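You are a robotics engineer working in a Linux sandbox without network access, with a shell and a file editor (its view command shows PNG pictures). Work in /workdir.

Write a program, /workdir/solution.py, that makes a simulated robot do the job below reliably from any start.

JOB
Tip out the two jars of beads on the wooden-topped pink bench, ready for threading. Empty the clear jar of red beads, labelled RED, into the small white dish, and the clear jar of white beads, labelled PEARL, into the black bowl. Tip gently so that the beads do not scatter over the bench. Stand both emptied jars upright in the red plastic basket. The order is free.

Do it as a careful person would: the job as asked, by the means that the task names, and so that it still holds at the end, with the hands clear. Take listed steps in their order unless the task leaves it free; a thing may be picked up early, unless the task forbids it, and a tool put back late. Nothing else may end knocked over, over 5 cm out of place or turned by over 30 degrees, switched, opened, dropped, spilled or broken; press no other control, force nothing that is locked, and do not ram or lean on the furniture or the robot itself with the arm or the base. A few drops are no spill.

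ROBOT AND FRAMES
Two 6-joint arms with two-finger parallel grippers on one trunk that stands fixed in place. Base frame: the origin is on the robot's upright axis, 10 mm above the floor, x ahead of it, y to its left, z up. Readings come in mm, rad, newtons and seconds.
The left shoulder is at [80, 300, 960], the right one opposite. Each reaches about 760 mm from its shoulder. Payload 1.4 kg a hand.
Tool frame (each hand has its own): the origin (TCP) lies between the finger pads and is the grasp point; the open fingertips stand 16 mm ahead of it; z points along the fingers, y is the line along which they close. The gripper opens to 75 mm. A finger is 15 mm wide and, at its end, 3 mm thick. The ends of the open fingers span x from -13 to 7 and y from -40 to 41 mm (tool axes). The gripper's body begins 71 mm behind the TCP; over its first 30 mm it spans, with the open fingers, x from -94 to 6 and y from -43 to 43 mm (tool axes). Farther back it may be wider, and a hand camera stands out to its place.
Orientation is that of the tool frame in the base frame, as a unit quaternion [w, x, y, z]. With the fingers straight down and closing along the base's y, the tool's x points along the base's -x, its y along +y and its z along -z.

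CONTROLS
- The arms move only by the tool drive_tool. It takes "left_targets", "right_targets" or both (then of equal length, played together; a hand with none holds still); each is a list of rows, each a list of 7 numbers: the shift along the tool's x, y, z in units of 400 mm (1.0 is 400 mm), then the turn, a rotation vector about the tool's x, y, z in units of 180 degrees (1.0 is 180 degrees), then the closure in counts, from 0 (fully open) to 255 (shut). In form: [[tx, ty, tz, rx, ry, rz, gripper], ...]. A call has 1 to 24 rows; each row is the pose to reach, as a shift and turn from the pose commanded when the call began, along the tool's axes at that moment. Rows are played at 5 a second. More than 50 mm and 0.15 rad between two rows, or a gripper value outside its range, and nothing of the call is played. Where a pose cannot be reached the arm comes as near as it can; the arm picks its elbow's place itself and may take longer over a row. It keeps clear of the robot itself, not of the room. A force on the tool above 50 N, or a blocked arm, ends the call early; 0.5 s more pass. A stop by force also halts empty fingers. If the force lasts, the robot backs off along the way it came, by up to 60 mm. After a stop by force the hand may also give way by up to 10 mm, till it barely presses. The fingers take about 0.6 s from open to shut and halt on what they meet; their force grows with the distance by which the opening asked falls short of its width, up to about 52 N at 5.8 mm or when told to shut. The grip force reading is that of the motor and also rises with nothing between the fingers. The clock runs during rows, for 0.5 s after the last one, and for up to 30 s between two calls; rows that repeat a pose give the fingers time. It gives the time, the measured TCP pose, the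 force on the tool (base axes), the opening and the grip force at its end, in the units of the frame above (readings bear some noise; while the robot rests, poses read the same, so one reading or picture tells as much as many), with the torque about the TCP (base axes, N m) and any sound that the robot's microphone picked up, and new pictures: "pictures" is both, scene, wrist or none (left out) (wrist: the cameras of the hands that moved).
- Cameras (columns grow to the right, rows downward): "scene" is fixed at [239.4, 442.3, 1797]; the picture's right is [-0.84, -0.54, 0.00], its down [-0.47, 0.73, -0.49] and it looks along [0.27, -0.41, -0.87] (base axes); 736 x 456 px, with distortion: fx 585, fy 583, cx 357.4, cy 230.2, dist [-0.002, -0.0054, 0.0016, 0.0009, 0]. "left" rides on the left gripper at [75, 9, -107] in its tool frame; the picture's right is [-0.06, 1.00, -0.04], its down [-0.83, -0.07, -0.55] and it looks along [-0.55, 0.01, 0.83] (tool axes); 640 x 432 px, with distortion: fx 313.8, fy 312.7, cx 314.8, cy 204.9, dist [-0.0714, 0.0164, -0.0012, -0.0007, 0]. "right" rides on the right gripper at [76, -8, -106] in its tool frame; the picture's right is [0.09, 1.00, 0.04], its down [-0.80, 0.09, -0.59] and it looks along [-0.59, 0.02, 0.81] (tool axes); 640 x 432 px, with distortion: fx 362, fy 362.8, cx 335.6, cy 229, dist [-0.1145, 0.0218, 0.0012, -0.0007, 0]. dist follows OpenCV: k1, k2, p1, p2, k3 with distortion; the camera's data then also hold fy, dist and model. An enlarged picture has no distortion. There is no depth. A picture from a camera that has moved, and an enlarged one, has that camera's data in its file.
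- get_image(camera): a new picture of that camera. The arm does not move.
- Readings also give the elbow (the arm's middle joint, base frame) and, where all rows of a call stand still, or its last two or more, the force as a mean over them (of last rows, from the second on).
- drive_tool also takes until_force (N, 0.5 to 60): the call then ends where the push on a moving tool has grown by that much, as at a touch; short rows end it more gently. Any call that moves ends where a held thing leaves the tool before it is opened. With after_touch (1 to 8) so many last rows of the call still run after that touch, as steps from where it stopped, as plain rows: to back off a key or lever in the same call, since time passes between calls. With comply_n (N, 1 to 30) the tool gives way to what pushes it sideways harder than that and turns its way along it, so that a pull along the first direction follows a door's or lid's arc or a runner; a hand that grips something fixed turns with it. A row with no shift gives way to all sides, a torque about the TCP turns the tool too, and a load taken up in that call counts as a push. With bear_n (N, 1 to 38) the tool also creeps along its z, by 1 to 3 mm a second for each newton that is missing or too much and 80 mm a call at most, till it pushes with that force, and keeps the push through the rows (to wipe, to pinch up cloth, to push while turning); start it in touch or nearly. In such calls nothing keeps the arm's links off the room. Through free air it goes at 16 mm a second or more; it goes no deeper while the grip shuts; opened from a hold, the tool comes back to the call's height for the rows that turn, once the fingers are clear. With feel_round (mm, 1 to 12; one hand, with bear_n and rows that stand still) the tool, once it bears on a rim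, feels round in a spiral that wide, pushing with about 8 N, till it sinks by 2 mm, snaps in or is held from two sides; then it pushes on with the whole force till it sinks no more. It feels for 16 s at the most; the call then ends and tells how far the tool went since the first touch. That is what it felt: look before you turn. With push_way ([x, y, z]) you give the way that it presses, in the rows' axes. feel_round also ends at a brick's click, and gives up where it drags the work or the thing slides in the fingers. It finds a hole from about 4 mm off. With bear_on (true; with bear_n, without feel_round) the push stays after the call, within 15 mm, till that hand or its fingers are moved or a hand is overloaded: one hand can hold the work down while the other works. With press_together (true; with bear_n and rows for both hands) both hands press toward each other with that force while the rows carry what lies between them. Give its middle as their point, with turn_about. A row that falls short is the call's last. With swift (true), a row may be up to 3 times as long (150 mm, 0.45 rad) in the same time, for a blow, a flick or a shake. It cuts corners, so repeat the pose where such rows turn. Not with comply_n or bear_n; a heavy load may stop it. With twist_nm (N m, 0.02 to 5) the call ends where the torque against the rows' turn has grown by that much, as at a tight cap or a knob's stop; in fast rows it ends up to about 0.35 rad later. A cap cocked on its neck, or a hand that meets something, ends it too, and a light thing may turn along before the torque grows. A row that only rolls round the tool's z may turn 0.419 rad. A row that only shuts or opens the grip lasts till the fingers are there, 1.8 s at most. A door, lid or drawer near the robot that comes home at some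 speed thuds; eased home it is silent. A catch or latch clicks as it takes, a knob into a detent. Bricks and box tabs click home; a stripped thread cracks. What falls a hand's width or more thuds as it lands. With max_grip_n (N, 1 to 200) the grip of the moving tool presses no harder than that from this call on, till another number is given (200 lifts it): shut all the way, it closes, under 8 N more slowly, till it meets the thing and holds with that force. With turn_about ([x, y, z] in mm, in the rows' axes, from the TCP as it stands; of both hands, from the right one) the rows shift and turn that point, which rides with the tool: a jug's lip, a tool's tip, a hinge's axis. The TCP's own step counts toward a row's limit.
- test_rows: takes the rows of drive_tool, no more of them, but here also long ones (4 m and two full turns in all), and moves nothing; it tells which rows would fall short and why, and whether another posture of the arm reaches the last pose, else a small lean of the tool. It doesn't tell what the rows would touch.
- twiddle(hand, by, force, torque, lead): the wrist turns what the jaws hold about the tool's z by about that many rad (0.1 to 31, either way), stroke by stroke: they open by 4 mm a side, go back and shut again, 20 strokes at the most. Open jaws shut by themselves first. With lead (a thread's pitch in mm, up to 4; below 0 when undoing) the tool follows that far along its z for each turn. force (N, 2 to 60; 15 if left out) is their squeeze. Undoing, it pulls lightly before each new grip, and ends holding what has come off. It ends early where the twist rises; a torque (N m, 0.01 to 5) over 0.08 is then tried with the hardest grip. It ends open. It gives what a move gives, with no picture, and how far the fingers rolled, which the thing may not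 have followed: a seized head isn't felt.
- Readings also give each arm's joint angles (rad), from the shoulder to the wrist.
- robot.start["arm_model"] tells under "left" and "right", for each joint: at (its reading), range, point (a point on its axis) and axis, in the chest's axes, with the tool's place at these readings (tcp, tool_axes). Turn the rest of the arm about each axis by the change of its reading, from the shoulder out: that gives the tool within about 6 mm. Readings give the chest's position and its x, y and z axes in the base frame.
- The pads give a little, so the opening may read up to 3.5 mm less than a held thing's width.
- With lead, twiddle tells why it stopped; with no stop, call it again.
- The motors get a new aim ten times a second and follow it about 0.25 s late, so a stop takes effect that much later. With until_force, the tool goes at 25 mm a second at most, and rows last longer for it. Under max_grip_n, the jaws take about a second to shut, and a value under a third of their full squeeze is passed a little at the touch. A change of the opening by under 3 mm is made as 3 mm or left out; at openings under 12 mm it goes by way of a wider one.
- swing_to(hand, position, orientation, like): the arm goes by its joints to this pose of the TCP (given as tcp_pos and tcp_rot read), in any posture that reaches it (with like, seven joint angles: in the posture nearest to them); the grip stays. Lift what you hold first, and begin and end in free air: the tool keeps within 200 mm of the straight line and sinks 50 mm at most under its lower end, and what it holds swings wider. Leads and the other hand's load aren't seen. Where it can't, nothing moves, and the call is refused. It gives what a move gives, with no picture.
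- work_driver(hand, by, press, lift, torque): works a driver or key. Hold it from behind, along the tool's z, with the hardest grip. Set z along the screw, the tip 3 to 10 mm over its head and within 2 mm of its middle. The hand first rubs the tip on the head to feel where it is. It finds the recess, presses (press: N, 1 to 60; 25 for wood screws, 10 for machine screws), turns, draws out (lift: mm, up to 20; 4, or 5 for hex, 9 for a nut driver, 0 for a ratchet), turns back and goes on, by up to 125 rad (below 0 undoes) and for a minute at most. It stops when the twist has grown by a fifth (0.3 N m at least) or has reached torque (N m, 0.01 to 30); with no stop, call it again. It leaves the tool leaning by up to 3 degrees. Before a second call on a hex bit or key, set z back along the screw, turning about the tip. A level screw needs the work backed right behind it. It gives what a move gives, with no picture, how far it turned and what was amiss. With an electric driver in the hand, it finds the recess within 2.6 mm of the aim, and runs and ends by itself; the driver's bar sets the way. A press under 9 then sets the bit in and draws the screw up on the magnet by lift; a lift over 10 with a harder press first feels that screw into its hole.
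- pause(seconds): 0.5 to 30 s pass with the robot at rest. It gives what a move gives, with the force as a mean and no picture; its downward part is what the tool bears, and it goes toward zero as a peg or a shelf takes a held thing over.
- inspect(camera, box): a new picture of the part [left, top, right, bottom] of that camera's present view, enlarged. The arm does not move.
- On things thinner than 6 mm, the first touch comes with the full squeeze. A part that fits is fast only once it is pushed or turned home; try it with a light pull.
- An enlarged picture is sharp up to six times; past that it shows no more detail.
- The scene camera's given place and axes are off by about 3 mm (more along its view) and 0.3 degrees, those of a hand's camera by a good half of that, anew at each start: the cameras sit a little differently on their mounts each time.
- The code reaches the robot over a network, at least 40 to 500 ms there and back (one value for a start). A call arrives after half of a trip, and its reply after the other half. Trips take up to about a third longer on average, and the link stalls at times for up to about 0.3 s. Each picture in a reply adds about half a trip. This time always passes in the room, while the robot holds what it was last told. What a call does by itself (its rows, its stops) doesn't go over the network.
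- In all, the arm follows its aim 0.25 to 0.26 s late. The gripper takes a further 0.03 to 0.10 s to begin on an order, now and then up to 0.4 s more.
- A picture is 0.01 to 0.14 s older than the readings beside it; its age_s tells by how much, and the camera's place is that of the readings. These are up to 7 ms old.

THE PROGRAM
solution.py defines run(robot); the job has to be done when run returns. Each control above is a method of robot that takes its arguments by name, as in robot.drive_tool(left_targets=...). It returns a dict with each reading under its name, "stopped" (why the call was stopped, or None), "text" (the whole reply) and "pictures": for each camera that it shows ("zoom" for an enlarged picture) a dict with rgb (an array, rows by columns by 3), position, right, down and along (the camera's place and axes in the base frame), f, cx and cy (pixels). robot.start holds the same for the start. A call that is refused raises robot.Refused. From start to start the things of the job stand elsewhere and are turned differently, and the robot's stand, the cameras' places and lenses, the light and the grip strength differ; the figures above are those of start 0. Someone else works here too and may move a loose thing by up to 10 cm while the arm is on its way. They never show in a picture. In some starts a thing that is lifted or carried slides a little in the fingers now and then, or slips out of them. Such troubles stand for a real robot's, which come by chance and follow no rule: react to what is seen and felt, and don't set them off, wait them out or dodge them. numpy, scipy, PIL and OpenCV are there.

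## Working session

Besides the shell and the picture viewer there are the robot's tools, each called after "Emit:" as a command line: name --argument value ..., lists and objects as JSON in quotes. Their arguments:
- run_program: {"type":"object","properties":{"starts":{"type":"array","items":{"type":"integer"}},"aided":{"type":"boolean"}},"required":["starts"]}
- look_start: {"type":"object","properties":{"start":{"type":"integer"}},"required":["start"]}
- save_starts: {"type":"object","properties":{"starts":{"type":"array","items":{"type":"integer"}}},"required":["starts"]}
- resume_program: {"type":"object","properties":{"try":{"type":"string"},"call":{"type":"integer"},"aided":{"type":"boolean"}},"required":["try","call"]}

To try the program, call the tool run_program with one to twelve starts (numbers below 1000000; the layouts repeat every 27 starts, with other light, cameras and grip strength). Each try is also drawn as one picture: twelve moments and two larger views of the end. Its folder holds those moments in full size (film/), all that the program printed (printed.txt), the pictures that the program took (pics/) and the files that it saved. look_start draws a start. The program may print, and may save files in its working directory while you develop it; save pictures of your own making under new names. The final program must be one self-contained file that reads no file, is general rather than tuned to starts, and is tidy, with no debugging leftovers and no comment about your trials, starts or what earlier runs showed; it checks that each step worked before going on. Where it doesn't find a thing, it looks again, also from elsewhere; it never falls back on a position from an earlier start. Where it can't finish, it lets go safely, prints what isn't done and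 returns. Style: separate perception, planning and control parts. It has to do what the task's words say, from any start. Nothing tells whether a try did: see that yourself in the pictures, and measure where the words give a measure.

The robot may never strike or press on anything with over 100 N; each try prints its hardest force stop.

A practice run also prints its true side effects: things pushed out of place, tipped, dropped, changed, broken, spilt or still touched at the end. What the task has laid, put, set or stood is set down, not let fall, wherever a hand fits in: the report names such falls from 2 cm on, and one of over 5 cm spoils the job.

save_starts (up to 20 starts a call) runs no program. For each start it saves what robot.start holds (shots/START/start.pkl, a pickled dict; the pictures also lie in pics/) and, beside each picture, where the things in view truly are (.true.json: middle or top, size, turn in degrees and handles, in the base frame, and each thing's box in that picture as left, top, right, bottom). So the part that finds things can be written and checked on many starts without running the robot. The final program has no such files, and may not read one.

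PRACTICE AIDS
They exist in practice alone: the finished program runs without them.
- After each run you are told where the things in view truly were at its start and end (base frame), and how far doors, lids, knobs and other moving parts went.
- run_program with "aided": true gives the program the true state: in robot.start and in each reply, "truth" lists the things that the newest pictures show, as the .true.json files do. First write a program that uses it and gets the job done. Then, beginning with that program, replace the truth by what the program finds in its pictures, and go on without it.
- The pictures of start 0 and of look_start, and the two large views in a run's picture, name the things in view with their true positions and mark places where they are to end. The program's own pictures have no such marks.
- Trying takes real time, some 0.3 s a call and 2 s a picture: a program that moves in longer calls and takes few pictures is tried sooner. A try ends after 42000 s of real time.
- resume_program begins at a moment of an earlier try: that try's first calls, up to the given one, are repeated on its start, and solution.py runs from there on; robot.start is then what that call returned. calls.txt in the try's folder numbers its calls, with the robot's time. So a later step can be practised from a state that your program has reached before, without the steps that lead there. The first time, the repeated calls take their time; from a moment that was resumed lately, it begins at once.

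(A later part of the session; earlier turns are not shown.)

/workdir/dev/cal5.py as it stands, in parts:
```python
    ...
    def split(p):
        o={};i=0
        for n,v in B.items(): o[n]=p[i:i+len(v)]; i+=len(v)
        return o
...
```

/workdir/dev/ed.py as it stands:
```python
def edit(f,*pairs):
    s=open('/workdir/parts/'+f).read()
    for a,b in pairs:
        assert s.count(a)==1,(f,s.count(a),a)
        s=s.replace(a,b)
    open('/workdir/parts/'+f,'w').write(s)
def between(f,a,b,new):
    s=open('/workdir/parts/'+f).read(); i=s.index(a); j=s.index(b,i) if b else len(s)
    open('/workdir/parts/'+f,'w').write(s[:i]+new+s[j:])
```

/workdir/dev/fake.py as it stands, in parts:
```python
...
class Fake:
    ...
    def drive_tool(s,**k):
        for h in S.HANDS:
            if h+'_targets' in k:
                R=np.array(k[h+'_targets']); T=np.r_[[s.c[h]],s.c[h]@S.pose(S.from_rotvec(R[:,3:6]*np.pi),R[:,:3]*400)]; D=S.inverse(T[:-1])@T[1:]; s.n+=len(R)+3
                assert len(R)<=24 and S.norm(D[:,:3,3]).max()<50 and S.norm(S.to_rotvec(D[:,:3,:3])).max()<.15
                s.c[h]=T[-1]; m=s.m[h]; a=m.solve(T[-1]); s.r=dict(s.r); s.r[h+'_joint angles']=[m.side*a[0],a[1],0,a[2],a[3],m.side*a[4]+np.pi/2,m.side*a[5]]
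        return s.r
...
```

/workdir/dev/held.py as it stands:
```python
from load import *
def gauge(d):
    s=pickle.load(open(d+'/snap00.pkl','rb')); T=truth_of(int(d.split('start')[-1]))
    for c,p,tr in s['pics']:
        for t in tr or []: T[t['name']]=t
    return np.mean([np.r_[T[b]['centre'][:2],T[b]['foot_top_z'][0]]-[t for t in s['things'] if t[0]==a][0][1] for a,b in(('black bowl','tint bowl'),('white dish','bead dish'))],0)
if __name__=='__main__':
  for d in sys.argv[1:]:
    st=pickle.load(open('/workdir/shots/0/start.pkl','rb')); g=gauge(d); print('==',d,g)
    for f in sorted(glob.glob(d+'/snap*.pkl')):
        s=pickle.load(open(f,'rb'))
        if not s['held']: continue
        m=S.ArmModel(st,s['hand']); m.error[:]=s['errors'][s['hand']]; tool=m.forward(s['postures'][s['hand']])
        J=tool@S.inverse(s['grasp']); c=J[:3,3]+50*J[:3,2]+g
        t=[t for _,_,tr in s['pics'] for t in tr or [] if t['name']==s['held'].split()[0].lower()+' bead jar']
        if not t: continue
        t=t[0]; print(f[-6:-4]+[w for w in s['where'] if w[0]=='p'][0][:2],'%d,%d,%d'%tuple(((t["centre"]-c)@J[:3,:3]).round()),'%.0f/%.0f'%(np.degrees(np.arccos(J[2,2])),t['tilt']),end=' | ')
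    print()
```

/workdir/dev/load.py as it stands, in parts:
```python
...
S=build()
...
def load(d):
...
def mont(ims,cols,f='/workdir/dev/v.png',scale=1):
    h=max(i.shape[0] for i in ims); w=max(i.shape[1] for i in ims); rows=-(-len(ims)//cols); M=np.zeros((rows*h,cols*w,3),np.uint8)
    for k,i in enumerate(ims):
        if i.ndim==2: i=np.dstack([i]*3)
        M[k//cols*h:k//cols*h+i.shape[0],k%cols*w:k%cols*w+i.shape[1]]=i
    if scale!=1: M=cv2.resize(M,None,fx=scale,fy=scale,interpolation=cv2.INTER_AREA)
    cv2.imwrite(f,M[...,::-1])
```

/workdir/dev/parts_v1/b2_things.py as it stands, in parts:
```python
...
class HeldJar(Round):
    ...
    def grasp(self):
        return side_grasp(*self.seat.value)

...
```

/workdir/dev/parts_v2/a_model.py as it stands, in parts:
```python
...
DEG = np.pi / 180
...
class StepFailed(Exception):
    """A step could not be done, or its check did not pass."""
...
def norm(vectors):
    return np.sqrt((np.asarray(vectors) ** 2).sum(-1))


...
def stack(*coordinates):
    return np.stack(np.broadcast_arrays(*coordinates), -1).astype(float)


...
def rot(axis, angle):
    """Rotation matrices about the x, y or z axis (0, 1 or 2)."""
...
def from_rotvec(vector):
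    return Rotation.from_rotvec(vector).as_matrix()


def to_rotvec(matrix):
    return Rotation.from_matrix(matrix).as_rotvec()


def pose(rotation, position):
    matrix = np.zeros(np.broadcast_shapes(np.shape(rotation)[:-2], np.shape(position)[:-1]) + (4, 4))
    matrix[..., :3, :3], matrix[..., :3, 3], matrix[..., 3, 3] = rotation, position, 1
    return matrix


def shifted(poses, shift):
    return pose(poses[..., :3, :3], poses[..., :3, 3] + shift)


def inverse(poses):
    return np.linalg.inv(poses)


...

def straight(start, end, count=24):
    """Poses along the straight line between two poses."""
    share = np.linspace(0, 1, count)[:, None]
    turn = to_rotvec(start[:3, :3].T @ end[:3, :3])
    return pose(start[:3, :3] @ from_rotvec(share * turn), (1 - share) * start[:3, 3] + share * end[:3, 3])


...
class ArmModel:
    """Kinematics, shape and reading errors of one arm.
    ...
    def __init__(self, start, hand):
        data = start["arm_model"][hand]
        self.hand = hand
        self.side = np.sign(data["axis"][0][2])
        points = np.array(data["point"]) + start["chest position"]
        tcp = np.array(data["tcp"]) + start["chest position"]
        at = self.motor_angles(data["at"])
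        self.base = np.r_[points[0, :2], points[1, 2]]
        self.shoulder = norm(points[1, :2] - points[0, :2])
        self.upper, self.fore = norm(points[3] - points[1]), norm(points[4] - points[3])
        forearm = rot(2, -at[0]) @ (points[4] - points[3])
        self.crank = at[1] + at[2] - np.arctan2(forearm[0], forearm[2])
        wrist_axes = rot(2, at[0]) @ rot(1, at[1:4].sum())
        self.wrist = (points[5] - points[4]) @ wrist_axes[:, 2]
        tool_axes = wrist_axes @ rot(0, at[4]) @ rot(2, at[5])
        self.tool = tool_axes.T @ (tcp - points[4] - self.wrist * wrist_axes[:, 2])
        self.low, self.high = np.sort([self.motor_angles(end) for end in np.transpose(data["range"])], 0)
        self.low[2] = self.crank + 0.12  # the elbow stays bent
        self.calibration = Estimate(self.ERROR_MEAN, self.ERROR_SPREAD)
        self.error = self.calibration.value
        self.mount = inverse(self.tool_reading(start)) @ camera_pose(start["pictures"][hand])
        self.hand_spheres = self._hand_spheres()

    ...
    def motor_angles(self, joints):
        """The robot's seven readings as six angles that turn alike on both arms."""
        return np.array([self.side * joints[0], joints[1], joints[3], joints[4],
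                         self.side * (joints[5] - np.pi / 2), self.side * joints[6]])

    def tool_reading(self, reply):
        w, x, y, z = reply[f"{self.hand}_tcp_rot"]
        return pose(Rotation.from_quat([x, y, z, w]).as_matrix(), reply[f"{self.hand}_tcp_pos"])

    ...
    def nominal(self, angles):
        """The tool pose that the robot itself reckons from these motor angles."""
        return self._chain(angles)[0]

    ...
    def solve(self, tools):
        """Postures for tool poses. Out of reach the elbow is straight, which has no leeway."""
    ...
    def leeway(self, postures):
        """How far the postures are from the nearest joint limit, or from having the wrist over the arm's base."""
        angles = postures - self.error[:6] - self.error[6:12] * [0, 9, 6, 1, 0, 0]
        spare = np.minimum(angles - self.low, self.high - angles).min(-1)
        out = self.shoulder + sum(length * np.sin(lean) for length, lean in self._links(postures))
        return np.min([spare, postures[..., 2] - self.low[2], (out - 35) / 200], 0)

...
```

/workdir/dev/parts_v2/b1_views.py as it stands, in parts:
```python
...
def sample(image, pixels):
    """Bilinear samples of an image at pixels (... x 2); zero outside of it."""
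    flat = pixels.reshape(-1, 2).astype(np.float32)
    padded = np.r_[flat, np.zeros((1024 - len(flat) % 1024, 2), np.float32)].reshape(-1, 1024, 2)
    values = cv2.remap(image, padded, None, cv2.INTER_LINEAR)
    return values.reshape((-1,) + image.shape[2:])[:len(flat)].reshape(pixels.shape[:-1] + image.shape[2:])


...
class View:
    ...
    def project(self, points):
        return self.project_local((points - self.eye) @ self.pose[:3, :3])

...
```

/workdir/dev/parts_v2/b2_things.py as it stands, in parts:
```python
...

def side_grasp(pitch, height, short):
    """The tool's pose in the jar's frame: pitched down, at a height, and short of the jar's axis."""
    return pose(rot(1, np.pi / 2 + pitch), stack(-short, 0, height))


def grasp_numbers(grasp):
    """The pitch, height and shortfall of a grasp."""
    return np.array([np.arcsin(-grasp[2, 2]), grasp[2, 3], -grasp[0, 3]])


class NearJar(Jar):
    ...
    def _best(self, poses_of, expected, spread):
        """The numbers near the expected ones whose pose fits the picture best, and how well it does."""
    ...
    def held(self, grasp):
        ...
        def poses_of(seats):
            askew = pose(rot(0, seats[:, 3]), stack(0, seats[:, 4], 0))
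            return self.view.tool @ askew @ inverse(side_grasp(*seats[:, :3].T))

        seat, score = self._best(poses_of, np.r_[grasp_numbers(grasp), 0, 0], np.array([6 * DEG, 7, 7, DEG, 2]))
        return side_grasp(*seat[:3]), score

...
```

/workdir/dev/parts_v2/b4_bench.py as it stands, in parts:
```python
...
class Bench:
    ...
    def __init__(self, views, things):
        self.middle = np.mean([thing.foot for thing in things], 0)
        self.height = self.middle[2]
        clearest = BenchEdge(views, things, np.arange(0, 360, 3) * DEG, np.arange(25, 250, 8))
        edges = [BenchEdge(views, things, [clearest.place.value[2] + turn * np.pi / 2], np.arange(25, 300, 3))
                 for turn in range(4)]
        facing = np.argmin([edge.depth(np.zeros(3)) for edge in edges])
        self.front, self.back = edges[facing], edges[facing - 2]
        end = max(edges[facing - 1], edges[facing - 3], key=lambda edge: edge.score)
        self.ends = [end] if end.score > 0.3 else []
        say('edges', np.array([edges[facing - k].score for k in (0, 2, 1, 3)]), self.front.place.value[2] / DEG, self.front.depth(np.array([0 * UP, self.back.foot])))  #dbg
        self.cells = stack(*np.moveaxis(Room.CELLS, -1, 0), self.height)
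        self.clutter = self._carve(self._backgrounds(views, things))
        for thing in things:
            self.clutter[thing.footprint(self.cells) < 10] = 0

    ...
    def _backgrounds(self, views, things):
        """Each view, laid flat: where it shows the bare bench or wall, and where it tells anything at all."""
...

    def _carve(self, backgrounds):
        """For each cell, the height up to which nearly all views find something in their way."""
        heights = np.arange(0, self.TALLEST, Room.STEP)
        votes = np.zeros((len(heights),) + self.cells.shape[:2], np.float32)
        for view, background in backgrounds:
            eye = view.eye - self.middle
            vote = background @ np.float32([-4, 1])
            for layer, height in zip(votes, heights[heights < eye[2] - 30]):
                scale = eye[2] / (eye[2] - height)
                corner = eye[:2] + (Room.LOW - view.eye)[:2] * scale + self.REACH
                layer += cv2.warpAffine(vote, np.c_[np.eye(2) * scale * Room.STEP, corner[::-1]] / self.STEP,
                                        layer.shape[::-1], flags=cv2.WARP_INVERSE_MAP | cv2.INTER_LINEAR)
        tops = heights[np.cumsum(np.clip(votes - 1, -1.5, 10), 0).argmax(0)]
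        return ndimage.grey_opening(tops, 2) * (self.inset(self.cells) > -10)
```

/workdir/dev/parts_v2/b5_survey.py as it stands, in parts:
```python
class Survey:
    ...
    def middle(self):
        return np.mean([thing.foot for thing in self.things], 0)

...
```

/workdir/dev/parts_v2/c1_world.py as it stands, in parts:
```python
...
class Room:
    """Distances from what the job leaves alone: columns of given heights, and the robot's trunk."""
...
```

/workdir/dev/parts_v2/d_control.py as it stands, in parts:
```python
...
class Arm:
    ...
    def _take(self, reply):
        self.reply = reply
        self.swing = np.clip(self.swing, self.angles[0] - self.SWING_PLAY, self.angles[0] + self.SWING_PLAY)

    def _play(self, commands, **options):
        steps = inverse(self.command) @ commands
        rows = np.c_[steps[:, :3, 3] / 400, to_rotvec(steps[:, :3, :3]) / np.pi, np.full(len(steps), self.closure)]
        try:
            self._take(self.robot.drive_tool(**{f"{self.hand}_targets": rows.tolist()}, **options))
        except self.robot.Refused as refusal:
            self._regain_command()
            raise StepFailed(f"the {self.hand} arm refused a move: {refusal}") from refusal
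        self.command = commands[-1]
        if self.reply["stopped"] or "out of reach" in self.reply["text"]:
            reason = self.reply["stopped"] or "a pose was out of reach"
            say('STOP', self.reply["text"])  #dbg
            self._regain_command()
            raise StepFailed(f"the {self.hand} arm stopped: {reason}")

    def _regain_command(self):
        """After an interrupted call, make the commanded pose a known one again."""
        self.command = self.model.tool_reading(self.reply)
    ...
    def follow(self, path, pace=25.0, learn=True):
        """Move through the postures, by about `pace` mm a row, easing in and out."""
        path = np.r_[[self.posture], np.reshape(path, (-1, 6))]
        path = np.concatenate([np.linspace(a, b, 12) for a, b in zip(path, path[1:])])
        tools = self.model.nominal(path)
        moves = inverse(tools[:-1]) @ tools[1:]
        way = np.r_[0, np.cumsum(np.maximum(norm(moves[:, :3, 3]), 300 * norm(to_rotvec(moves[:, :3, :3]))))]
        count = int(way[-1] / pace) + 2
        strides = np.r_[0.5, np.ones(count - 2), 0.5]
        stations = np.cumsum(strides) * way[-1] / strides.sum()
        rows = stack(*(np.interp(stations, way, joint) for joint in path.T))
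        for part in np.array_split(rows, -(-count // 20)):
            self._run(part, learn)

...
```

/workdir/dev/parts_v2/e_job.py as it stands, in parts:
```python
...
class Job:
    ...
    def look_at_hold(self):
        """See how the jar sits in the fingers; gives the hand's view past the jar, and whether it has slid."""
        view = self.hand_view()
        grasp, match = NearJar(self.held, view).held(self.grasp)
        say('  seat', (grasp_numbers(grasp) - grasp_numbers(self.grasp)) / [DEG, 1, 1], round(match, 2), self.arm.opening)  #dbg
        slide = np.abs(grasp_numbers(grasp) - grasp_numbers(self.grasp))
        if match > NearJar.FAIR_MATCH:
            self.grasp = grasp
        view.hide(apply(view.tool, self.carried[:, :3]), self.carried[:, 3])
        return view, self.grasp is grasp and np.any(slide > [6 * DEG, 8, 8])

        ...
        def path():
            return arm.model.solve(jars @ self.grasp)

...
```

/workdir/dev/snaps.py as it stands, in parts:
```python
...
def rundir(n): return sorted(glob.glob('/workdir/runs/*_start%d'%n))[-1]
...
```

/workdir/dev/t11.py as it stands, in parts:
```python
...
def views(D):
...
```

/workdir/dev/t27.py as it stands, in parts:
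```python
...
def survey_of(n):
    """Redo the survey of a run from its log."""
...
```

```bash
cd /workdir; for n in 110 114 117 120 129; do echo == $n; grep -e STEP -e FAILED -e ' at ' -e servo runs/011_start$n/dbg.txt | cut -c6-100 | sed 's/  */ /g' | tr '\n' '|' | sed 's/STEP/\nSTEP/g'; echo; done
```

```text
== 110

STEP 37 PEARL jar pick l 1.57 p21 h92 s24 r710 y-24 @744,162| servo [-1.86 1.63 -6.85] 0.3| servo [ 0.19 -0.16 -1.39] 0.29| at [-22.61 0.31 92.62] [-24. 0. 92.] grip 67.1|
STEP 54 PEARL jar set down l 1.16 p20 h92 s26 r652 y-12 @698,254|
STEP 67 PEARL jar pick l 0.84 p15 h88 s0 r652 y-36 @698,253| servo [-0.43 2.1 -5.29] 0.25| servo [ 2.88 -1.55 1.05] 0.23| at [ 0.01 1.93 87.99] [-0. 0. 88.] grip 69.4|
STEP 77 PEARL jar pour l 0.84 p12 h91 s-2 [264. 36.][]|
STEP 94 PEARL jar stow l 0.17 p12 h90 s2 r475 y0 @393,-30|
STEP 110 RED jar pick l 0.92 p15 h92 s18 r760 y-12 @804,226| servo [ 1.74 -0.22 -7.72] 0.31| servo [-0.57 -0.04 -0.37] 0.3| at [-17.22 -2.71 91.3 ] [-18. 0. 92.] grip 69.4|
STEP 124 RED jar set down l 1.12 p15 h82 s14 r669 y0 @715,271|
STEP 139 RED jar pick l 0.44 p25 h88 s0 r674 y-36 @721,269| servo [-0.07 0.34 -5.08] 0.27| servo [ 0.01 0.61 -0.54] 0.29| at [ 2.01 -0.54 90.96] [-0. 0. 88.] grip 70.6|
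STEP 149 RED jar pour l 0.48 p23 h85 s0 [ 84. -18.][]|
STEP 169 RED jar stow l 0.10 p30 h83 s-2 r582 y36 @401,-167|
== 114

STEP 37 PEARL jar pick l 0.91 p18 h92 s18 r712 y36 @727,57| servo [-0.46 2.49 -4.43] 0.21| servo [-0.34 -0.18 -0.28] 0.2| at [-18.3 -0.93 92.54] [-18. 0. 92.] grip 69.6|
STEP 52 PEARL jar set down l 0.83 p17 h94 s21 r605 y12 @591,14|
STEP 67 PEARL jar pick l 0.49 p20 h88 s0 r609 y12 @594,13| servo [-0.02 -0.09 -0.76] 0.24| servo [-0.13 -0.07 0.01] 0.22| at [ 0.37 0.09 87.09] [-0. 0. 88.] grip 69.9|
STEP 77 PEARL jar pour l 0.39 p19 h86 s3 [252. 18.][]|
STEP 96 PEARL jar stow l 0.26 p22 h87 s1 r618 y12 @455,-173|
STEP 112 RED jar pick l 1.16 p20 h78 s0 r635 y12 @682,184| servo [ 0.97 -0.74 -2.86] 0.21| servo [-0.89 3.03 -1.06] 0.21| at [ 0.52 -2.1 78.82] [-0. 0. 78.] grip 70.1|
STEP 125 RED jar pour l 0.63 p17 h76 s4 [264. 36.][]|
STEP 140 RED jar stow l 0.46 p20 h76 s0 r682 y12 @404,-288|
== 117

STEP 42 RED jar pick l 0.20 p30 h78 s0 r596 y-36 @611,55| servo [-0.19 -3.78 -3.19] 0.22| servo [ 0.49 -0.15 0.07] 0.21| at [-0.26 0.25 77.77] [-0. 0. 78.] grip 69.6|
STEP 56 RED jar pour l 0.14 p29 h78 s5 [84. 0.][]|FAILED the left arm stopped: stopped in row 10 (left hand): the held thing left the tool; the c|FAILED the RED jar has slipped out of the fingers|
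STEP 71 RED jar pick l 0.13 p30 h68 s0 r555 y-36 @604,157| servo [-0.82 -2.43 -3.18] 0.31| servo [-0.23 -0.04 -0.14] 0.29| at [ 0.43 1.25 68.53] [-0. 0. 68.] grip 69.2|
STEP 84 RED jar pour l 0.10 p29 h68 s3 [84. 0.][]|
STEP 103 RED jar stow l 0.03 p29 h67 s1 r640 y24 @456,-209|
STEP 121 PEARL jar pick l 0.91 p18 h92 s18 r757 y0 @812,161| servo [-1.96 0.32 -8.56] 0.27| servo [ 0.22 -0.81 -0.61] 0.27| at [-16.53 -0.06 91.94] [-18. 0. 92.] grip 67.6|
STEP 134 PEARL jar set down l 0.85 p17 h88 s26 r678 y0 @720,115|
STEP 148 PEARL jar pick l 0.39 p25 h78 s0 r681 y-0 @722,114| servo [-1.99 0.29 -5.78] 0.29| servo [ 1.21 -0.18 -0.96] 0.29| at [ 0.52 -0.79 78.19] [-0. 0. 78.] grip 69.2|
STEP 158 PEARL jar pour l 0.27 p23 h78 s3 [240. 18.][]|
STEP 176 PEARL jar stow l 0.04 p23 h79 s2 r558 y-24 @459,-98|
== 120

STEP 38 RED jar pick l 0.16 p30 h68 s0 r636 y-36 @687,172| servo [ 0.64 -0.25 -0.58] 0.36| servo [ 0.46 0.34 -0.19] 0.31| at [ 0.59 -1.71 67.12] [-0. 0. 68.] grip 68.8|
STEP 52 RED jar pour l 0.14 p30 h68 s-1 [72. 0.][]|
STEP 69 RED jar stow l 0.04 p30 h68 s-1 r545 y-24 @475,-59|
STEP 85 PEARL jar pick l 0.32 p20 h88 s0 r719 y0 @782,291| servo [-0.36 2.82 -2.03] 0.34| servo [ 0.47 -0.23 -0.23] 0.32| at [ 0.93 0.11 89.01] [-0. 0. 88.] grip 69.9|
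STEP 98 PEARL jar pour l 0.26 p20 h89 s-0 [252. 18.][]|
STEP 117 PEARL jar stow l 0.04 p19 h88 s0 r451 y-12 @361,-39|
== 129

STEP 41 RED jar pick r 1.33 p35 h88 s0 r681 y12 @678,-18| servo [ 0.79 1.07 -2.99] 0.41| servo [ 0.22 0.56 -0.23] 0.28| at [-1.53 -0.34 87.09] [-0. 0. 88.] grip 70.3|
STEP 55 RED jar set down r 1.02 p34 h87 s4 r523 y24 @544,-106|
STEP 71 RED jar pick l 0.68 p25 h88 s0 r631 y48 @549,-102| servo [-2.88 -3.81 -0.39] 0.33| servo [-0.36 -2.75 0.49] 0.32| at [ 1.02 -1.58 89.06] [-0. 0. 88.] grip 69.3|
STEP 86 RED jar pour l 0.34 p24 h89 s-0 [252. 18.][]|
STEP 105 RED jar stow l 0.10 p24 h89 s-1 r647 y12 @454,-217|
STEP 122 PEARL jar pick l 1.23 p15 h92 s24 r767 y-12 @790,63| servo [ 1.26 -0.07 -3.66] 0.33| servo [-0.2 -0.32 -0.56] 0.34| at [-25.29 -0.74 83.57] [-24. 0. 92.] grip 65.5|FAILED the left arm refused a move: row 1 steps farther than a row can; nothing moved|
STEP 137 PEARL jar set down l 1.09 p16 h84 s25 r700 y-36 @701,18|
STEP 153 PEARL jar pick r 0.47 p15 h88 s0 r721 y24 @706,17| servo [ 1.09 1.34 -1.57] 0.29| servo [-0.12 0.02 -0.67] 0.25| at [-0.26 -0.28 87.76] [-0. 0. 88.] grip 70.3|
STEP 169 PEARL jar pour r 0.32 p15 h88 s-1 [132. -18.][]|
STEP 188 PEARL jar stow r 0.07 p15 h88 s-0 r376 y-12 @431,-362|
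```

```bash
cd /workdir/dev && cat > calls.py <<'E'
from load import *
from snaps import rundir
n,a,b=map(int,sys.argv[1:4]); log=pickle.load(open(rundir(n)+'/log.pkl','rb')); ms={h:S.ArmModel(log[0][2],h) for h in S.HANDS}
for i in range(a,min(b,len(log))):
    nm,k,r=log[i]; h='left' if 'left_targets' in k or k.get('hand')=='left' else 'right'
    if nm=='get_image':
        print(i,k['camera'],[(t['name'][:3],np.round(t['centre']).tolist(),t['tilt']) for t in r.get('truth',[]) if 'jar' in t['name']]); continue
    if nm=='pause': continue
    w=r.get('want'); rows=np.array(k.get(h+'_targets',[[0]*7]))
    print(i,nm[:5],h[0],len(rows),'t',r['t'],np.array(r[h+'_tcp_pos']).round(),'op',r[h+'_opening'],'F',np.round(r[h+'_wrist_force']),'last',(rows[-1,:6]*np.r_[[400]*3,[180]*3]).round(),*(('lag',((w[0]-w[1])*1000).round(),'trim',(w[2]*1000).round(),'bend %.2f'%(w[0][2]-ms[h].crank)) if w else ()),r['stopped'] or '')
E
python3 calls.py 129 125 140; python3 calls.py 117 52 73;  python3 calls.py 115 189 200
```

```text
125 drive l 9 t 251.0 [725. 103. 968.] op 74.9 F [-5.  0. -0.] last [90. 62. 23. -8.  4. -5.] lag [ 1.  2. -7.  9.  2.  2.] trim [ 0. -2. -2.  3.  2.  1.] bend 0.90 
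126 left [('red', [460.0, -215.0, 904.0], 0), ('pea', [796.0, 64.0, 900.0], 0)]
127 scene [('red', [460.0, -215.0, 904.0], 0), ('pea', [796.0, 64.0, 900.0], 0)]
128 drive l 6 t 253.6 [746.  88. 958.] op 74.9 F [-8.  2. -1.] last [ 7. -9. 28.  0.  1. -0.] lag [-2.  2. -9.  6. -3. -1.] trim [-1. -1. -5.  4.  1.  1.] bend 0.67 
129 left [('red', [460.0, -215.0, 904.0], 0), ('pea', [796.0, 64.0, 900.0], 0)]
130 drive l 7 t 256.4 [769.  72. 939.] op 74.9 F [-13.   4.   0.] last [10. -1. 31.  0.  1. -0.] lag [  1.   9. -46.  10.   4.   2.] trim [ -1.  -5. -11.  -1.   2.   1.] bend 0.14 
131 drive l 3 t 257.7 [771.  74. 938.] op 74.9 F [ 9. -2. -1.] last [-4.  7. -2. -0. -0.  0.] lag [  1.   4. -39.  13.   4.   2.] trim [  2.  -9. -15.  -2.   4.   2.] bend 0.14 
132 drive l 3 t 259.0 [772.  76. 936.] op 74.9 F [10. -3. -1.] last [-4.  3. -1.  0. -0.  0.] lag [ -1.   4. -49.  24.   1.   2.] trim [  1. -16. -20.  -2.   4.   3.] bend 0.14 
133 drive l 3 t 260.2 [770.  73. 942.] op 74.9 F [ 2. -0.  0.] last [-5. -8.  1.  1. -0.  0.] lag [ -1.  11. -49.  24.  -8.   2.] trim [ -0. -19. -23.  -1.  -0.   3.] bend 0.14 
134 left [('red', [460.0, -215.0, 904.0], 0), ('pea', [796.0, 64.0, 900.0], 0)]
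135 drive l 7 t 262.9 [771.  73. 943.] op 65.5 F [ 5. -0.  0.] last [ 0.  0.  0. -0. -0.  0.] 
136 swing l 1 t 264.0 [771.  73. 942.] op 65.5 F [-2.  1. -0.] last [0 0 0 0 0 0] 
137 drive l 18 t 272.8 [ 699.   43. 1038.] op 65.5 F [12. -4. -0.] last [-105.  -70.  -74.   10.   -6.    7.] lag [ -1.  10.   4. -19.  -3.   1.] trim [-0.  5.  1. -7. -1.  1.] bend 0.74 
138 drive l 18 t 277.0 [ 620.   38. 1073.] op 65.1 F [-8.  2. -3.] last [-12. -48. -56.   9.  -0.   4.] lag [-5.  4.  2. -6.  3. -0.] trim [ -0.   7.   1. -10.   0.   1.] bend 1.15 
139 drive l 18 t 281.3 [684.  54. 972.] op 65.5 F [ 0. -1. -0.] last [105.  49.  44.  10.   4.  -3.] lag [-1.  2.  1.  1. -2. -4.] trim [-1.  8.  1. -9. -1. -1.] bend 0.72 
52 left [('red', [614.0, 55.0, 907.0], 0), ('pea', [816.0, 161.0, 907.0], 0)]
53 drive l 7 t 118.8 [612.  46. 949.] op 69.6 F [-4.  2.  1.] last [-0.  0.  0.  0. -0.  0.] 
54 drive l 7 t 120.8 [605.  62. 978.] op 69.6 F [10. -2.  1.] last [-39.   5. -42.  -1.  -3.   2.] lag [ 2.  9. -2. -4.  2.  5.] trim [ 1.  6. -5.  0.  3.  3.] bend 1.06 
55 left [('red', [605.0, 66.0, 935.0], 0), ('pea', [816.0, 161.0, 907.0], 0)]
56 drive l 15 t 126.9 [ 597.  162. 1092.] op 0.0 F [-0.  1. -1.] last [ -85.   48. -180.  -47.   -0.  -34.] stopped in row 10 (left hand): the held thing left the tool; the commanded pose is now the measured one
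57 swing l 1 t 127.8 [ 597.  162. 1092.] op 0.0 F [ 2.  0. -0.] last [0 0 0 0 0 0] 
58 drive l 4 t 129.6 [ 597.  162. 1092.] op 74.8 F [ 1. -0.  1.] last [ 0.  0. -0.  0. -0. -0.] 
59 left [('red', [607.0, 157.0, 907.0], 0), ('pea', [816.0, 161.0, 907.0], 0)]
60 drive l 20 t 134.5 [ 358.  248. 1217.] op 74.8 F [ 2. -1.  1.] last [  13.  -41. -283.    7.   19. -114.] lag [ 4. -4.  1. -2.  7.  1.] trim [ 2. -2. -0. -1.  4.  1.] bend 1.21 
61 left [('red', [607.0, 157.0, 907.0], 0), ('pea', [816.0, 161.0, 907.0], 0)]
62 drive l 14 t 138.3 [ 216.  165. 1056.] op 74.8 F [2. 1. 2.] last [ 36. 221.  56. -29. -28.  61.] lag [-5.  1. -1. -1. -3. -2.] trim [-0. -1. -0. -1.  2.  0.] bend 1.76 
63 left [('red', [607.0, 157.0, 907.0], 0), ('pea', [816.0, 161.0, 907.0], 0)]
64 drive l 17 t 142.5 [ 234.  362. 1140.] op 74.8 F [ 0. -3. -2.] last [-149.  141.  -73.  -19.   -9.   94.] lag [14. -0.  3.  0.  6.  7.] trim [ 4. -1.  1. -0.  3.  1.] bend 1.68 
65 left [('red', [607.0, 157.0, 907.0], 0), ('pea', [816.0, 161.0, 907.0], 0)]
66 drive l 14 t 146.2 [ 404.  123. 1208.] op 74.8 F [-0.  4. -5.] last [-295.   56.   44.   -6.   12.   75.] lag [ -3.  -5.   8. -12.  -4.  -3.] trim [ 2. -3.  3. -4.  0. -1.] bend 1.02 
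67 left [('red', [607.0, 157.0, 907.0], 0), ('pea', [816.0, 161.0, 907.0], 0)]
68 drive l 13 t 149.7 [ 322.  292. 1161.] op 74.8 F [ 2. -1.  6.] last [  28. -194.   12.   10.  -12.  -76.] lag [-1.  5. -6.  5. -1.  0.] trim [ 1. -1.  1. -2. -0. -0.] bend 1.39 
69 drive l 12 t 152.7 [ 224.  300. 1105.] op 74.8 F [0. 0. 3.] last [ 54. -94. -29.   5. -11. -69.] lag [ 3. -1.  0. -0. -2. -1.] trim [ 2. -1.  1. -2. -1. -1.] bend 1.76 
70 scene [('red', [607.0, 157.0, 907.0], 0), ('pea', [816.0, 161.0, 907.0], 0)]
71 drive l 14 t 164.1 [ 506.  224. 1034.] op 74.8 F [-5.  1. -2.] last [-120.  -81.  265.   31.   -7.   24.] lag [-3. -1.  0.  0.  3.  1.] trim [ 1. -1.  1. -1.  1. -0.] bend 1.56 
72 left [('red', [607.0, 157.0, 907.0], 0), ('pea', [816.0, 161.0, 907.0], 0)]
189 drive l 6 t 436.2 [618.   6. 950.] op 75.1 F [-5.  3.  1.] last [ 7. -5. 27. -1.  1. -0.] lag [ 0. -3.  1.  5.  7. -1.] trim [ 0. -2.  2. -4. -0. -2.] bend 1.35 
190 left [('red', [465.0, -293.0, 901.0], 0), ('pea', [642.0, -13.0, 897.0], 0)]
191 drive l 7 t 439.2 [640. -14. 942.] op 75.1 F [-6.  3.  1.] last [ 1. -2. 31.  0.  0. -0.] lag [ 3.  1. -1.  4. 11. -1.] trim [ 2. -2.  2. -2.  5. -3.] bend 1.18 
192 left [('red', [465.0, -293.0, 901.0], 0), ('pea', [643.0, -13.0, 897.0], 0)]
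193 drive l 7 t 442.1 [641. -15. 942.] op 70.2 F [-6.  3. -0.] last [ 0.  0.  0.  0.  0. -0.] 
194 drive l 7 t 445.5 [632.  -4. 982.] op 0.0 F [-1.  0.  0.] last [-53.   4. -29.  -0.  -3.   1.] stopped in row 7 (left hand): the held thing left the tool; the commanded pose is now the measured one
195 swing l 1 t 446.6 [632.  -5. 982.] op 0.0 F [1. 0. 0.] last [0 0 0 0 0 0] 
196 drive l 4 t 448.8 [632.  -5. 982.] op 75.1 F [0. 0. 1.] last [ 0.  0.  0.  0. -0. -0.] 
197 left [('red', [465.0, -293.0, 901.0], 0), ('pea', [629.0, -4.0, 897.0], 0)]
198 drive l 19 t 454.1 [ 329.  156. 1159.] op 75.1 F [3. 0. 1.] last [-100.  -75. -369.  -10.   37. -101.] lag [ 2. -5. -3.  4. -1.  1.] trim [ 1. -3. -1.  2. -0.  0.] bend 1.40 
199 left [('red', [465.0, -293.0, 901.0], 0), ('pea', [629.0, -4.0, 897.0], 0)]
```

```bash
cd /workdir/dev && cat > t35.py <<'E'
from load import *
R=[]
for d in sorted(glob.glob('../runs/01[01]*/log.pkl')):
    log=pickle.load(open(d,'rb')); st=log[0][2]; ms={h:S.ArmModel(st,h) for h in S.HANDS}; cmd={h:ms[h].tool_reading(st) for h in ms}
    for i,(nm,k,r) in enumerate(log):
        if nm=='swing_to':
            w,x,y,z=k['orientation']; cmd[k['hand']]=S.pose(S.Rotation.from_quat([x,y,z,w]).as_matrix(),k['position'])
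        if nm!='drive_tool': continue
        h='left' if 'left_targets' in k else 'right'; row=np.array(k[h+'_targets'][-1]); m=ms[h]
        cmd[h]=cmd[h]@S.pose(S.from_rotvec(row[3:6]*np.pi),row[:3]*400); q=m.solve(cmd[h]); a=m.motor_angles(r[h+'_joint angles'])
        if q[2]-m.crank<.42 and 'want' in r:
            w=r['want']; e=m.nominal(w[1])[:3,3]-m.nominal(w[0])[:3,3]
            R.append((q[2]-m.crank,'%s %d cmd %.3f got %.3f want %.3f'%(d[17:20],i,q[2]-m.crank,a[2]-m.crank,a[2]-m.crank+w[0][2]-w[1][2]),((a-q)*1000).round()[1:4],e.round(1)))
for r in sorted(R,key=lambda r:r[0]): print(*r[1:])
E
python3 t35.py
```

```text
129 130 cmd 0.130 got 0.172 want 0.126 [-27.  42. -20.] [ -2.8   0.4 -12.8]
129 131 cmd 0.130 got 0.165 want 0.126 [-18.  35. -18.] [ -2.    0.2 -12.5]
129 133 cmd 0.130 got 0.175 want 0.126 [-14.  45. -28.] [-2.1 -0.5 -9.6]
129 132 cmd 0.130 got 0.175 want 0.126 [-14.  45. -27.] [ -1.7   0.9 -14.8]
118 152 cmd 0.139 got 0.132 want 0.148 [-6. -7.  3.] [-0.4  0.9 -1.9]
118 151 cmd 0.141 got 0.175 want 0.148 [-28.  34. -21.] [-1.7  2.4 -0.9]
129 50 cmd 0.150 got 0.207 want 0.160 [-39.  57. -33.] [-1.  -0.4 -1.4]
111 50 cmd 0.189 got 0.200 want 0.193 [-13.  11. -15.] [ 0.5 -0.3 -1. ]
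118 60 cmd 0.192 got 0.179 want 0.201 [ -2. -14.   7.] [ 0.6 -0.3 -1.1]
111 111 cmd 0.205 got 0.245 want 0.216 [-30.  40. -28.] [-0.4  1.2  0.8]
118 132 cmd 0.245 got 0.270 want 0.256 [-23.  25. -20.] [-0.4  0.3 -0.5]
114 47 cmd 0.253 got 0.282 want 0.264 [-25.  28. -14.] [-0.5 -0.5 -0.1]
118 107 cmd 0.262 got 0.287 want 0.273 [-16.  25.  -7.] [ 0.5  0.9 -1.9]
110 119 cmd 0.271 got 0.294 want 0.277 [-22.  23. -18.] [-0.3 -2.7 -0.5]
117 129 cmd 0.285 got 0.298 want 0.293 [-17.  13.  -7.] [-0.5  0.1 -0.6]
118 157 cmd 0.287 got 0.306 want 0.304 [18. 19. -2.] [-0.1  0.8  8.6]
109 99 cmd 0.295 got 0.346 want 0.302 [-34.  51. -30.] [-1.2  1.6 -1.3]
118 160 cmd 0.321 got 0.310 want 0.317 [ 23. -11.  18.] [-2.5 -0.2  2.4]
112 99 cmd 0.355 got 0.376 want 0.366 [-18.  21. -19.] [ 0.4  0.5 -0.5]
117 12 cmd 0.356 got 0.388 want 0.350 [-14.  32. -13.] [-0.5 -1.9 -1.7]
129 53 cmd 0.356 got 0.359 want 0.362 [27.  3. 31.] [-2.8 -0.5  5.4]
114 50 cmd 0.358 got 0.388 want 0.363 [16. 30.  8.] [-2.8  1.3  5. ]
119 144 cmd 0.365 got 0.388 want 0.380 [-12.  23.  14.] [-1.8 -1.2 -2.9]
119 96 cmd 0.369 got 0.402 want 0.379 [-24.  33. -27.] [-0.3 -0.2  0.5]
117 162 cmd 0.388 got 0.390 want 0.403 [4. 2. 7.] [ 1.  -0.2  0.3]
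129 164 cmd 0.393 got 0.423 want 0.406 [-25.  30. -23.] [-0.5  0.6  0. ]
117 174 cmd 0.397 got 0.409 want 0.405 [-8. 12. -6.] [ 0.5  0.1 -3.8]
118 155 cmd 0.404 got 0.394 want 0.407 [ 33. -10.  30.] [ 0.3 -1.1 10.5]
111 114 cmd 0.407 got 0.411 want 0.413 [29.  4. 25.] [-0.8 -0.6  7.4]
118 63 cmd 0.419 got 0.409 want 0.420 [ 39. -10.  41.] [-1.2  0.2  6.1]
```

```bash
cd /workdir/dev && sed -i "s/\[w for w in s\['where'\] if w\[0\]=='p'\]\[0\]/([w for w in s['where'] if w[0]=='p']+['--'])[0]/" held.py && python3 held.py ../runs/011_start1{15,17,20,29}; python3 snaps.py 3 0.75 115:23 115:25 115:26 115:27 115:28 115:29
```

```text
== ../runs/011_start115 [-0.51  4.19 -2.17]
03pi -1,-1,4 1/0 | 04po -3,-2,-1 37/36 | 05po -3,1,-2 45/44 | 06po -2,0,-2 74/74 | 07-- -4,2,-2 1/2 | 08po -4,-1,-2 42/41 | 09po -3,0,-2 42/41 | 10po -3,0,-3 75/74 | 11po -3,1,-4 125/124 | 12pu -3,-2,1 22/22 | 13pu -1,-1,1 0/0 | 14pu 0,-1,1 1/1 | 25pi -1,5,3 1/9 | 26pu -1,4,-9 7/13 | 27pu 1,4,-17 3/12 | 28pu -1,4,-20 5/12 | 29pu -1,4,-20 3/11 | 30pu 0,4,-20 4/10 | 39pi 1,-2,4 1/1 | 40po -2,-5,6 29/30 | 41po 0,0,4 44/45 | 42po -1,1,2 75/75 | 43po -1,1,0 125/126 | 44pu 0,-2,1 8/8 | 45pu 0,0,0 1/1 | 46pu 0,-2,1 0/0 | 
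== ../runs/011_start117 [3.5  0.07 2.25]
03pi -7,1,3 1/0 | 08pi -3,1,2 0/0 | 09po -4,-1,1 38/38 | 10po -1,-2,-2 46/46 | 11po -1,-2,-1 74/74 | 12po -2,-3,0 126/126 | 13pu -3,1,0 9/9 | 14pu -1,1,2 3/3 | 15pu 0,1,3 0/0 | 20pi -1,1,9 1/0 | 21pu 0,1,3 1/1 | 25pi -1,1,5 2/0 | 26po -5,2,3 27/25 | 27po -6,-2,-1 45/45 | 28po -4,0,-3 75/75 | 29po -2,1,-4 125/125 | 30pu -3,1,-1 3/4 | 31pu -2,1,-3 0/1 | 32pu -1,2,-2 1/2 | 
== ../runs/011_start120 [-1.05  0.64  1.24]
03pi 1,-1,1 1/1 | 04po -1,0,-2 43/43 | 05po -1,0,-4 45/45 | 06po 2,-1,-1 75/75 | 07po 2,0,1 125/125 | 08pu -1,0,-3 19/19 | 09pu 1,-3,-1 1/1 | 10pu 0,0,-2 0/2 | 15pi 1,-5,4 1/1 | 16po 0,-1,1 32/32 | 17po 1,-1,1 45/46 | 18po 0,0,1 76/76 | 19po -1,0,0 126/126 | 20pu 2,-2,-2 7/7 | 21pu 1,-2,-4 1/0 | 22pu 1,-1,-3 1/1 | 
== ../runs/011_start129 [4.88 0.51 0.75]
03pi -3,0,3 1/1 | 04pu -3,1,1 3/4 | 05pu -3,0,0 0/1 | 06pu -4,-1,-1 0/1 | 11pi -1,1,0 1/0 | 12po -1,0,0 42/43 | 13po -4,1,0 45/45 | 14po -3,1,-2 75/75 | 15po 0,0,-2 125/125 | 16pu -6,-1,-4 24/23 | 17pu -3,1,-3 0/1 | 18pu -2,1,-1 1/1 | 23pu 2,4,5 1/2 | 28pi 0,0,3 0/1 | 29po -3,1,-1 29/28 | 30po -3,2,-1 45/46 | 31po -2,0,-2 75/75 | 32po 0,1,-2 125/126 | 33pu -2,0,-5 33/32 | 34pu -1,-1,-3 1/0 | 35pu 0,1,-2 2/2 | 
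```

View /workdir/dev/v.png

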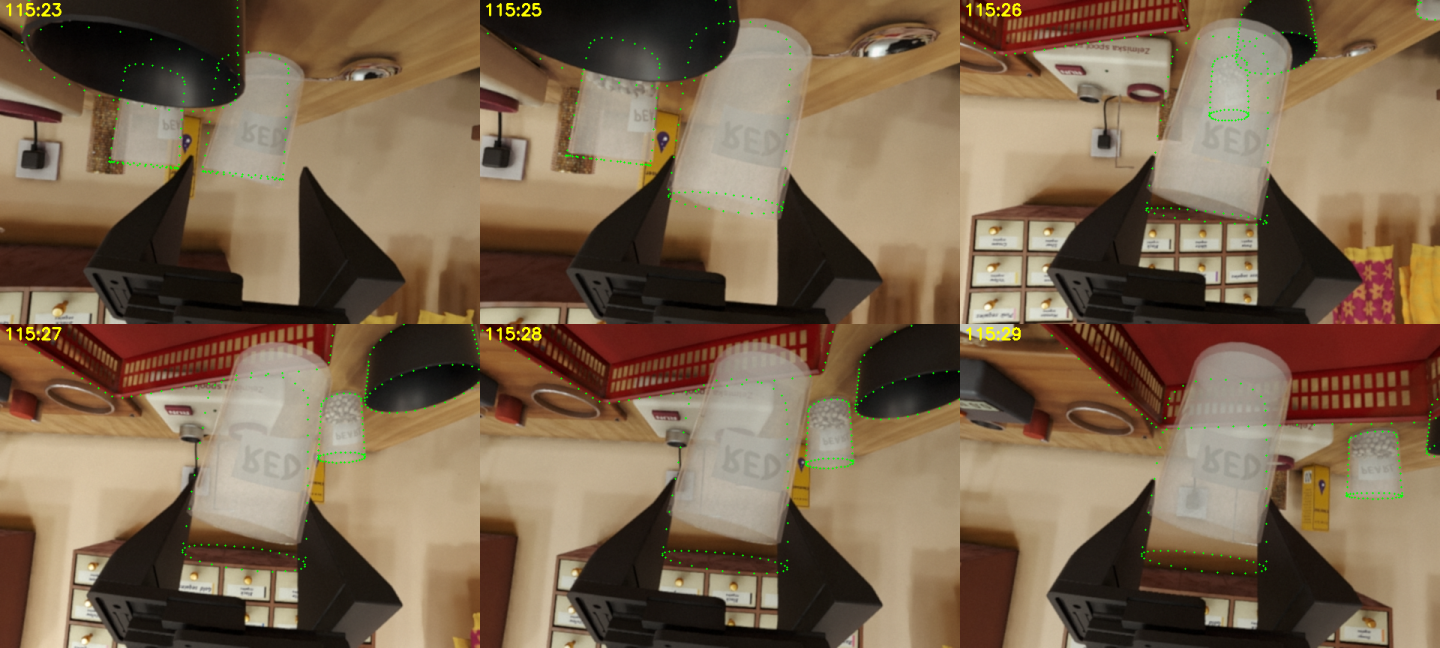

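```bash
cd /workdir/dev && cat > /tmp/p.py <<'E'
import sys; sys.path.insert(0,'/workdir/dev')
from ed import *
edit('b2_things.py',('''def side_grasp(pitch, height, short):
    """The tool's pose in the jar's frame: pitched down, at a height, and short of the jar's axis."""
    return pose(rot(1, np.pi / 2 + pitch), stack(-short, 0, height))
''','''def side_grasp(pitch, height, short, roll=0.0):
    """The tool's pose in the jar's frame: pitched down, at a height, short of the jar's axis, and rolled aside."""
    return pose(rot(0, roll) @ rot(1, np.pi / 2 + pitch), stack(-short, 0, height))
'''),
('''    """The pitch, height and shortfall of a grasp."""
    return np.array([np.arcsin(-grasp[2, 2]), grasp[2, 3], -grasp[0, 3]])''','''    """The pitch, height, shortfall and roll of a grasp."""
    return np.array([np.arctan2(-grasp[2, 2], -grasp[2, 0]), grasp[2, 3], -grasp[0, 3], np.arcsin(grasp[2, 1])])'''),
('''            askew = pose(rot(0, seats[:, 3]), stack(0, seats[:, 4], 0))
            return self.view.tool @ askew @ inverse(side_grasp(*seats[:, :3].T))

        seat, score = self._best(poses_of, np.r_[grasp_numbers(grasp), 0, 0], np.array([6 * DEG, 7, 7, DEG, 2]))
        return side_grasp(*seat[:3]), score''','''            return self.view.tool @ inverse(shifted(side_grasp(*seats[:, :4].T), stack(0, seats[:, 4], 0)))

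        seat, score = self._best(poses_of, np.r_[grasp_numbers(grasp), 0], np.array([6 * DEG, 7, 7, 2.5 * DEG, 2]))
        return side_grasp(*seat[:4]), score'''))
edit('e_job.py',('slide > [6 * DEG, 8, 8]','slide > [6 * DEG, 8, 8, 6 * DEG]'))
edit('a_model.py',('self.low[2] = self.crank + 0.12  # the elbow stays bent','self.low[2] = self.crank + 0.05  # the elbow stays bent'),
('''        return np.min([spare, postures[..., 2] - self.low[2], (out - 35) / 200], 0)''','''        bend = np.minimum(angles, postures)[..., 2] - self.crank
        return np.min([spare, bend - 0.12, (out - 35) / 200], 0)'''),
('"""How far the postures are from the nearest joint limit, or from having the wrist over the arm\'s base."""','"""How far the postures are from a joint\'s limit, a straight elbow, or a wrist over the arm\'s base."""'))
between('d_control.py','    def _play(self','        if self.reply["stopped"]','''    def _play(self, commands, **options):
        """Send the commands, with more in between where a step is too long for one row."""
        poses = [self.command]
        for command in commands:
            poses += list(straight(poses[-1], command, int(stride(inverse(poses[-1]) @ command) / 42) + 2)[1:])
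        for first in range(1, len(poses), 24):
            self._send(np.array(poses[first:first + 24]), options)

    def _send(self, commands, options):
        steps = inverse(self.command) @ commands
        rows = np.c_[steps[:, :3, 3] / 400, to_rotvec(steps[:, :3, :3]) / np.pi, np.full(len(steps), self.closure)]
        try:
            self._take(self.robot.drive_tool(**{f"{self.hand}_targets": rows.tolist()}, **options))
        except self.robot.Refused as refusal:
            raise StepFailed(f"the {self.hand} arm refused a move: {refusal}") from refusal
        self.command = commands[-1]
''')
edit('d_control.py',('''        moves = inverse(tools[:-1]) @ tools[1:]
        way = np.r_[0, np.cumsum(np.maximum(norm(moves[:, :3, 3]), 300 * norm(to_rotvec(moves[:, :3, :3]))))]
''','''        way = np.r_[0, np.cumsum(stride(inverse(tools[:-1]) @ tools[1:]))]
'''))
edit('a_model.py',('''def straight(start''','''def stride(moves):
    """The size of moves in mm, where a turn counts as its arc at 300 mm."""
    return np.maximum(norm(moves[..., :3, 3]), 300 * norm(to_rotvec(moves[..., :3, :3])))


def straight(start'''))
edit('b4_bench.py',('''        tops = heights[np.cumsum''','''        self.v0 = votes[:2].copy()  #dbg
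        tops = heights[np.cumsum'''))
E
python3 /tmp/p.py; rm -f sv_*.pkl w_*.pkl m?.png; cat > t36.py <<'E'
from t27 import *
S.say=lambda *a:0; ims=[]
for n in map(int,sys.argv[1:]):
    o=survey_of(n); b=o.survey.bench; i,j=((b.middle[:2]-S.Room.LOW[:2])/6).astype(int); sl=np.s_[i-50:i+50,j-50:j+55]
    v=o.survey.views[0]; flat=S.sample(v.rgb,v.project(b.cells))
    L=[flat[sl],np.uint8(np.clip(128+b.v0[0][sl]*4,0,255)),np.uint8(np.clip((b.clutter[sl]>0)*80+b.clutter[sl],0,255))]
    if hasattr(b,'bare'): L.append(np.uint8(b.bare[sl])*255)
    ims+=[cv2.resize(x[::-1,::-1],None,fx=3,fy=3,interpolation=0) for x in L]
mont(ims,len(L)*(1+(len(sys.argv)>5)),scale=1 if len(sys.argv)<6 else .65)
E
python3 t36.py 115 110 114 117
```

```text
(no output)
```

View /workdir/dev/v.png

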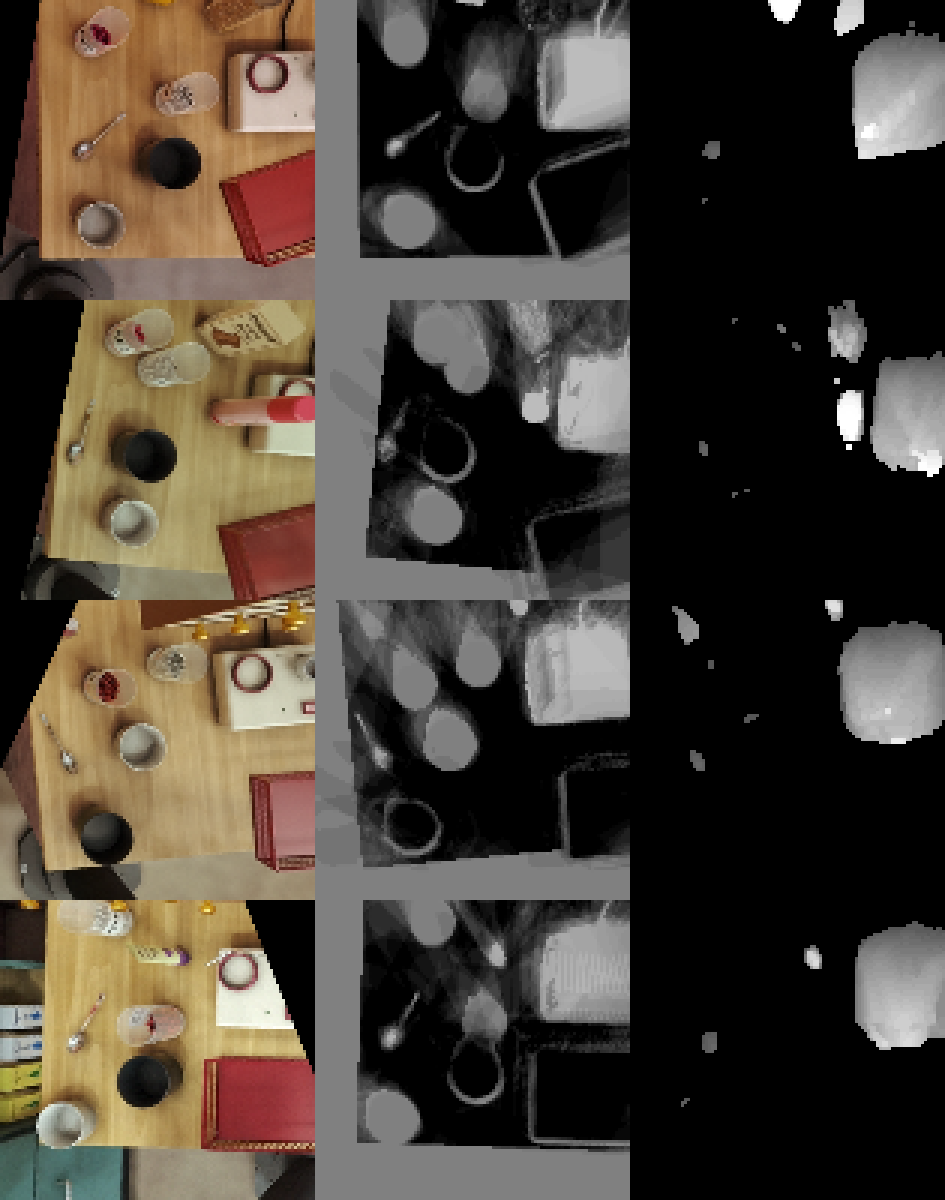

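```bash
cd /workdir/dev && cat > /tmp/p.py <<'E'
import sys; sys.path.insert(0,'/workdir/dev')
from ed import *
edit('b4_bench.py',('''        self.v0 = votes[:2].copy()  #dbg
''',''),
('''        self.clutter = self._carve(self._backgrounds(views, things))
''','''        backgrounds = dict(self._backgrounds(views, things))
        self.clutter = np.maximum(self._carve(backgrounds), 10 * self._litter(backgrounds))
'''),
('for view, background in backgrounds:','for view, background in backgrounds.items():'),
('''    def _carve(self''','''    def _litter(self, backgrounds):
        """The cells on which something thin and flat lies, which a good share of the views tells from the wood."""
        bare, seen = cv2.split(sum(backgrounds.values()))
        share = cv2.morphologyEx((seen - bare) / (seen + 2), cv2.MORPH_TOPHAT, np.ones((9, 9)))
        spots = ((self.cells - self.middle)[..., 1::-1] + self.REACH) / self.STEP
        self.v0 = [60 * sample(cv2.dilate(share, np.ones((2, 2))), spots) - 32]  #dbg
        return sample(cv2.dilate(share, np.ones((2, 2))), spots) > 0.3

    def _carve(self'''))
E
python3 /tmp/p.py; python3 t36.py 115 110 114 117 120 129 109 111 112 116 118 119
```

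```text
(no output)
```

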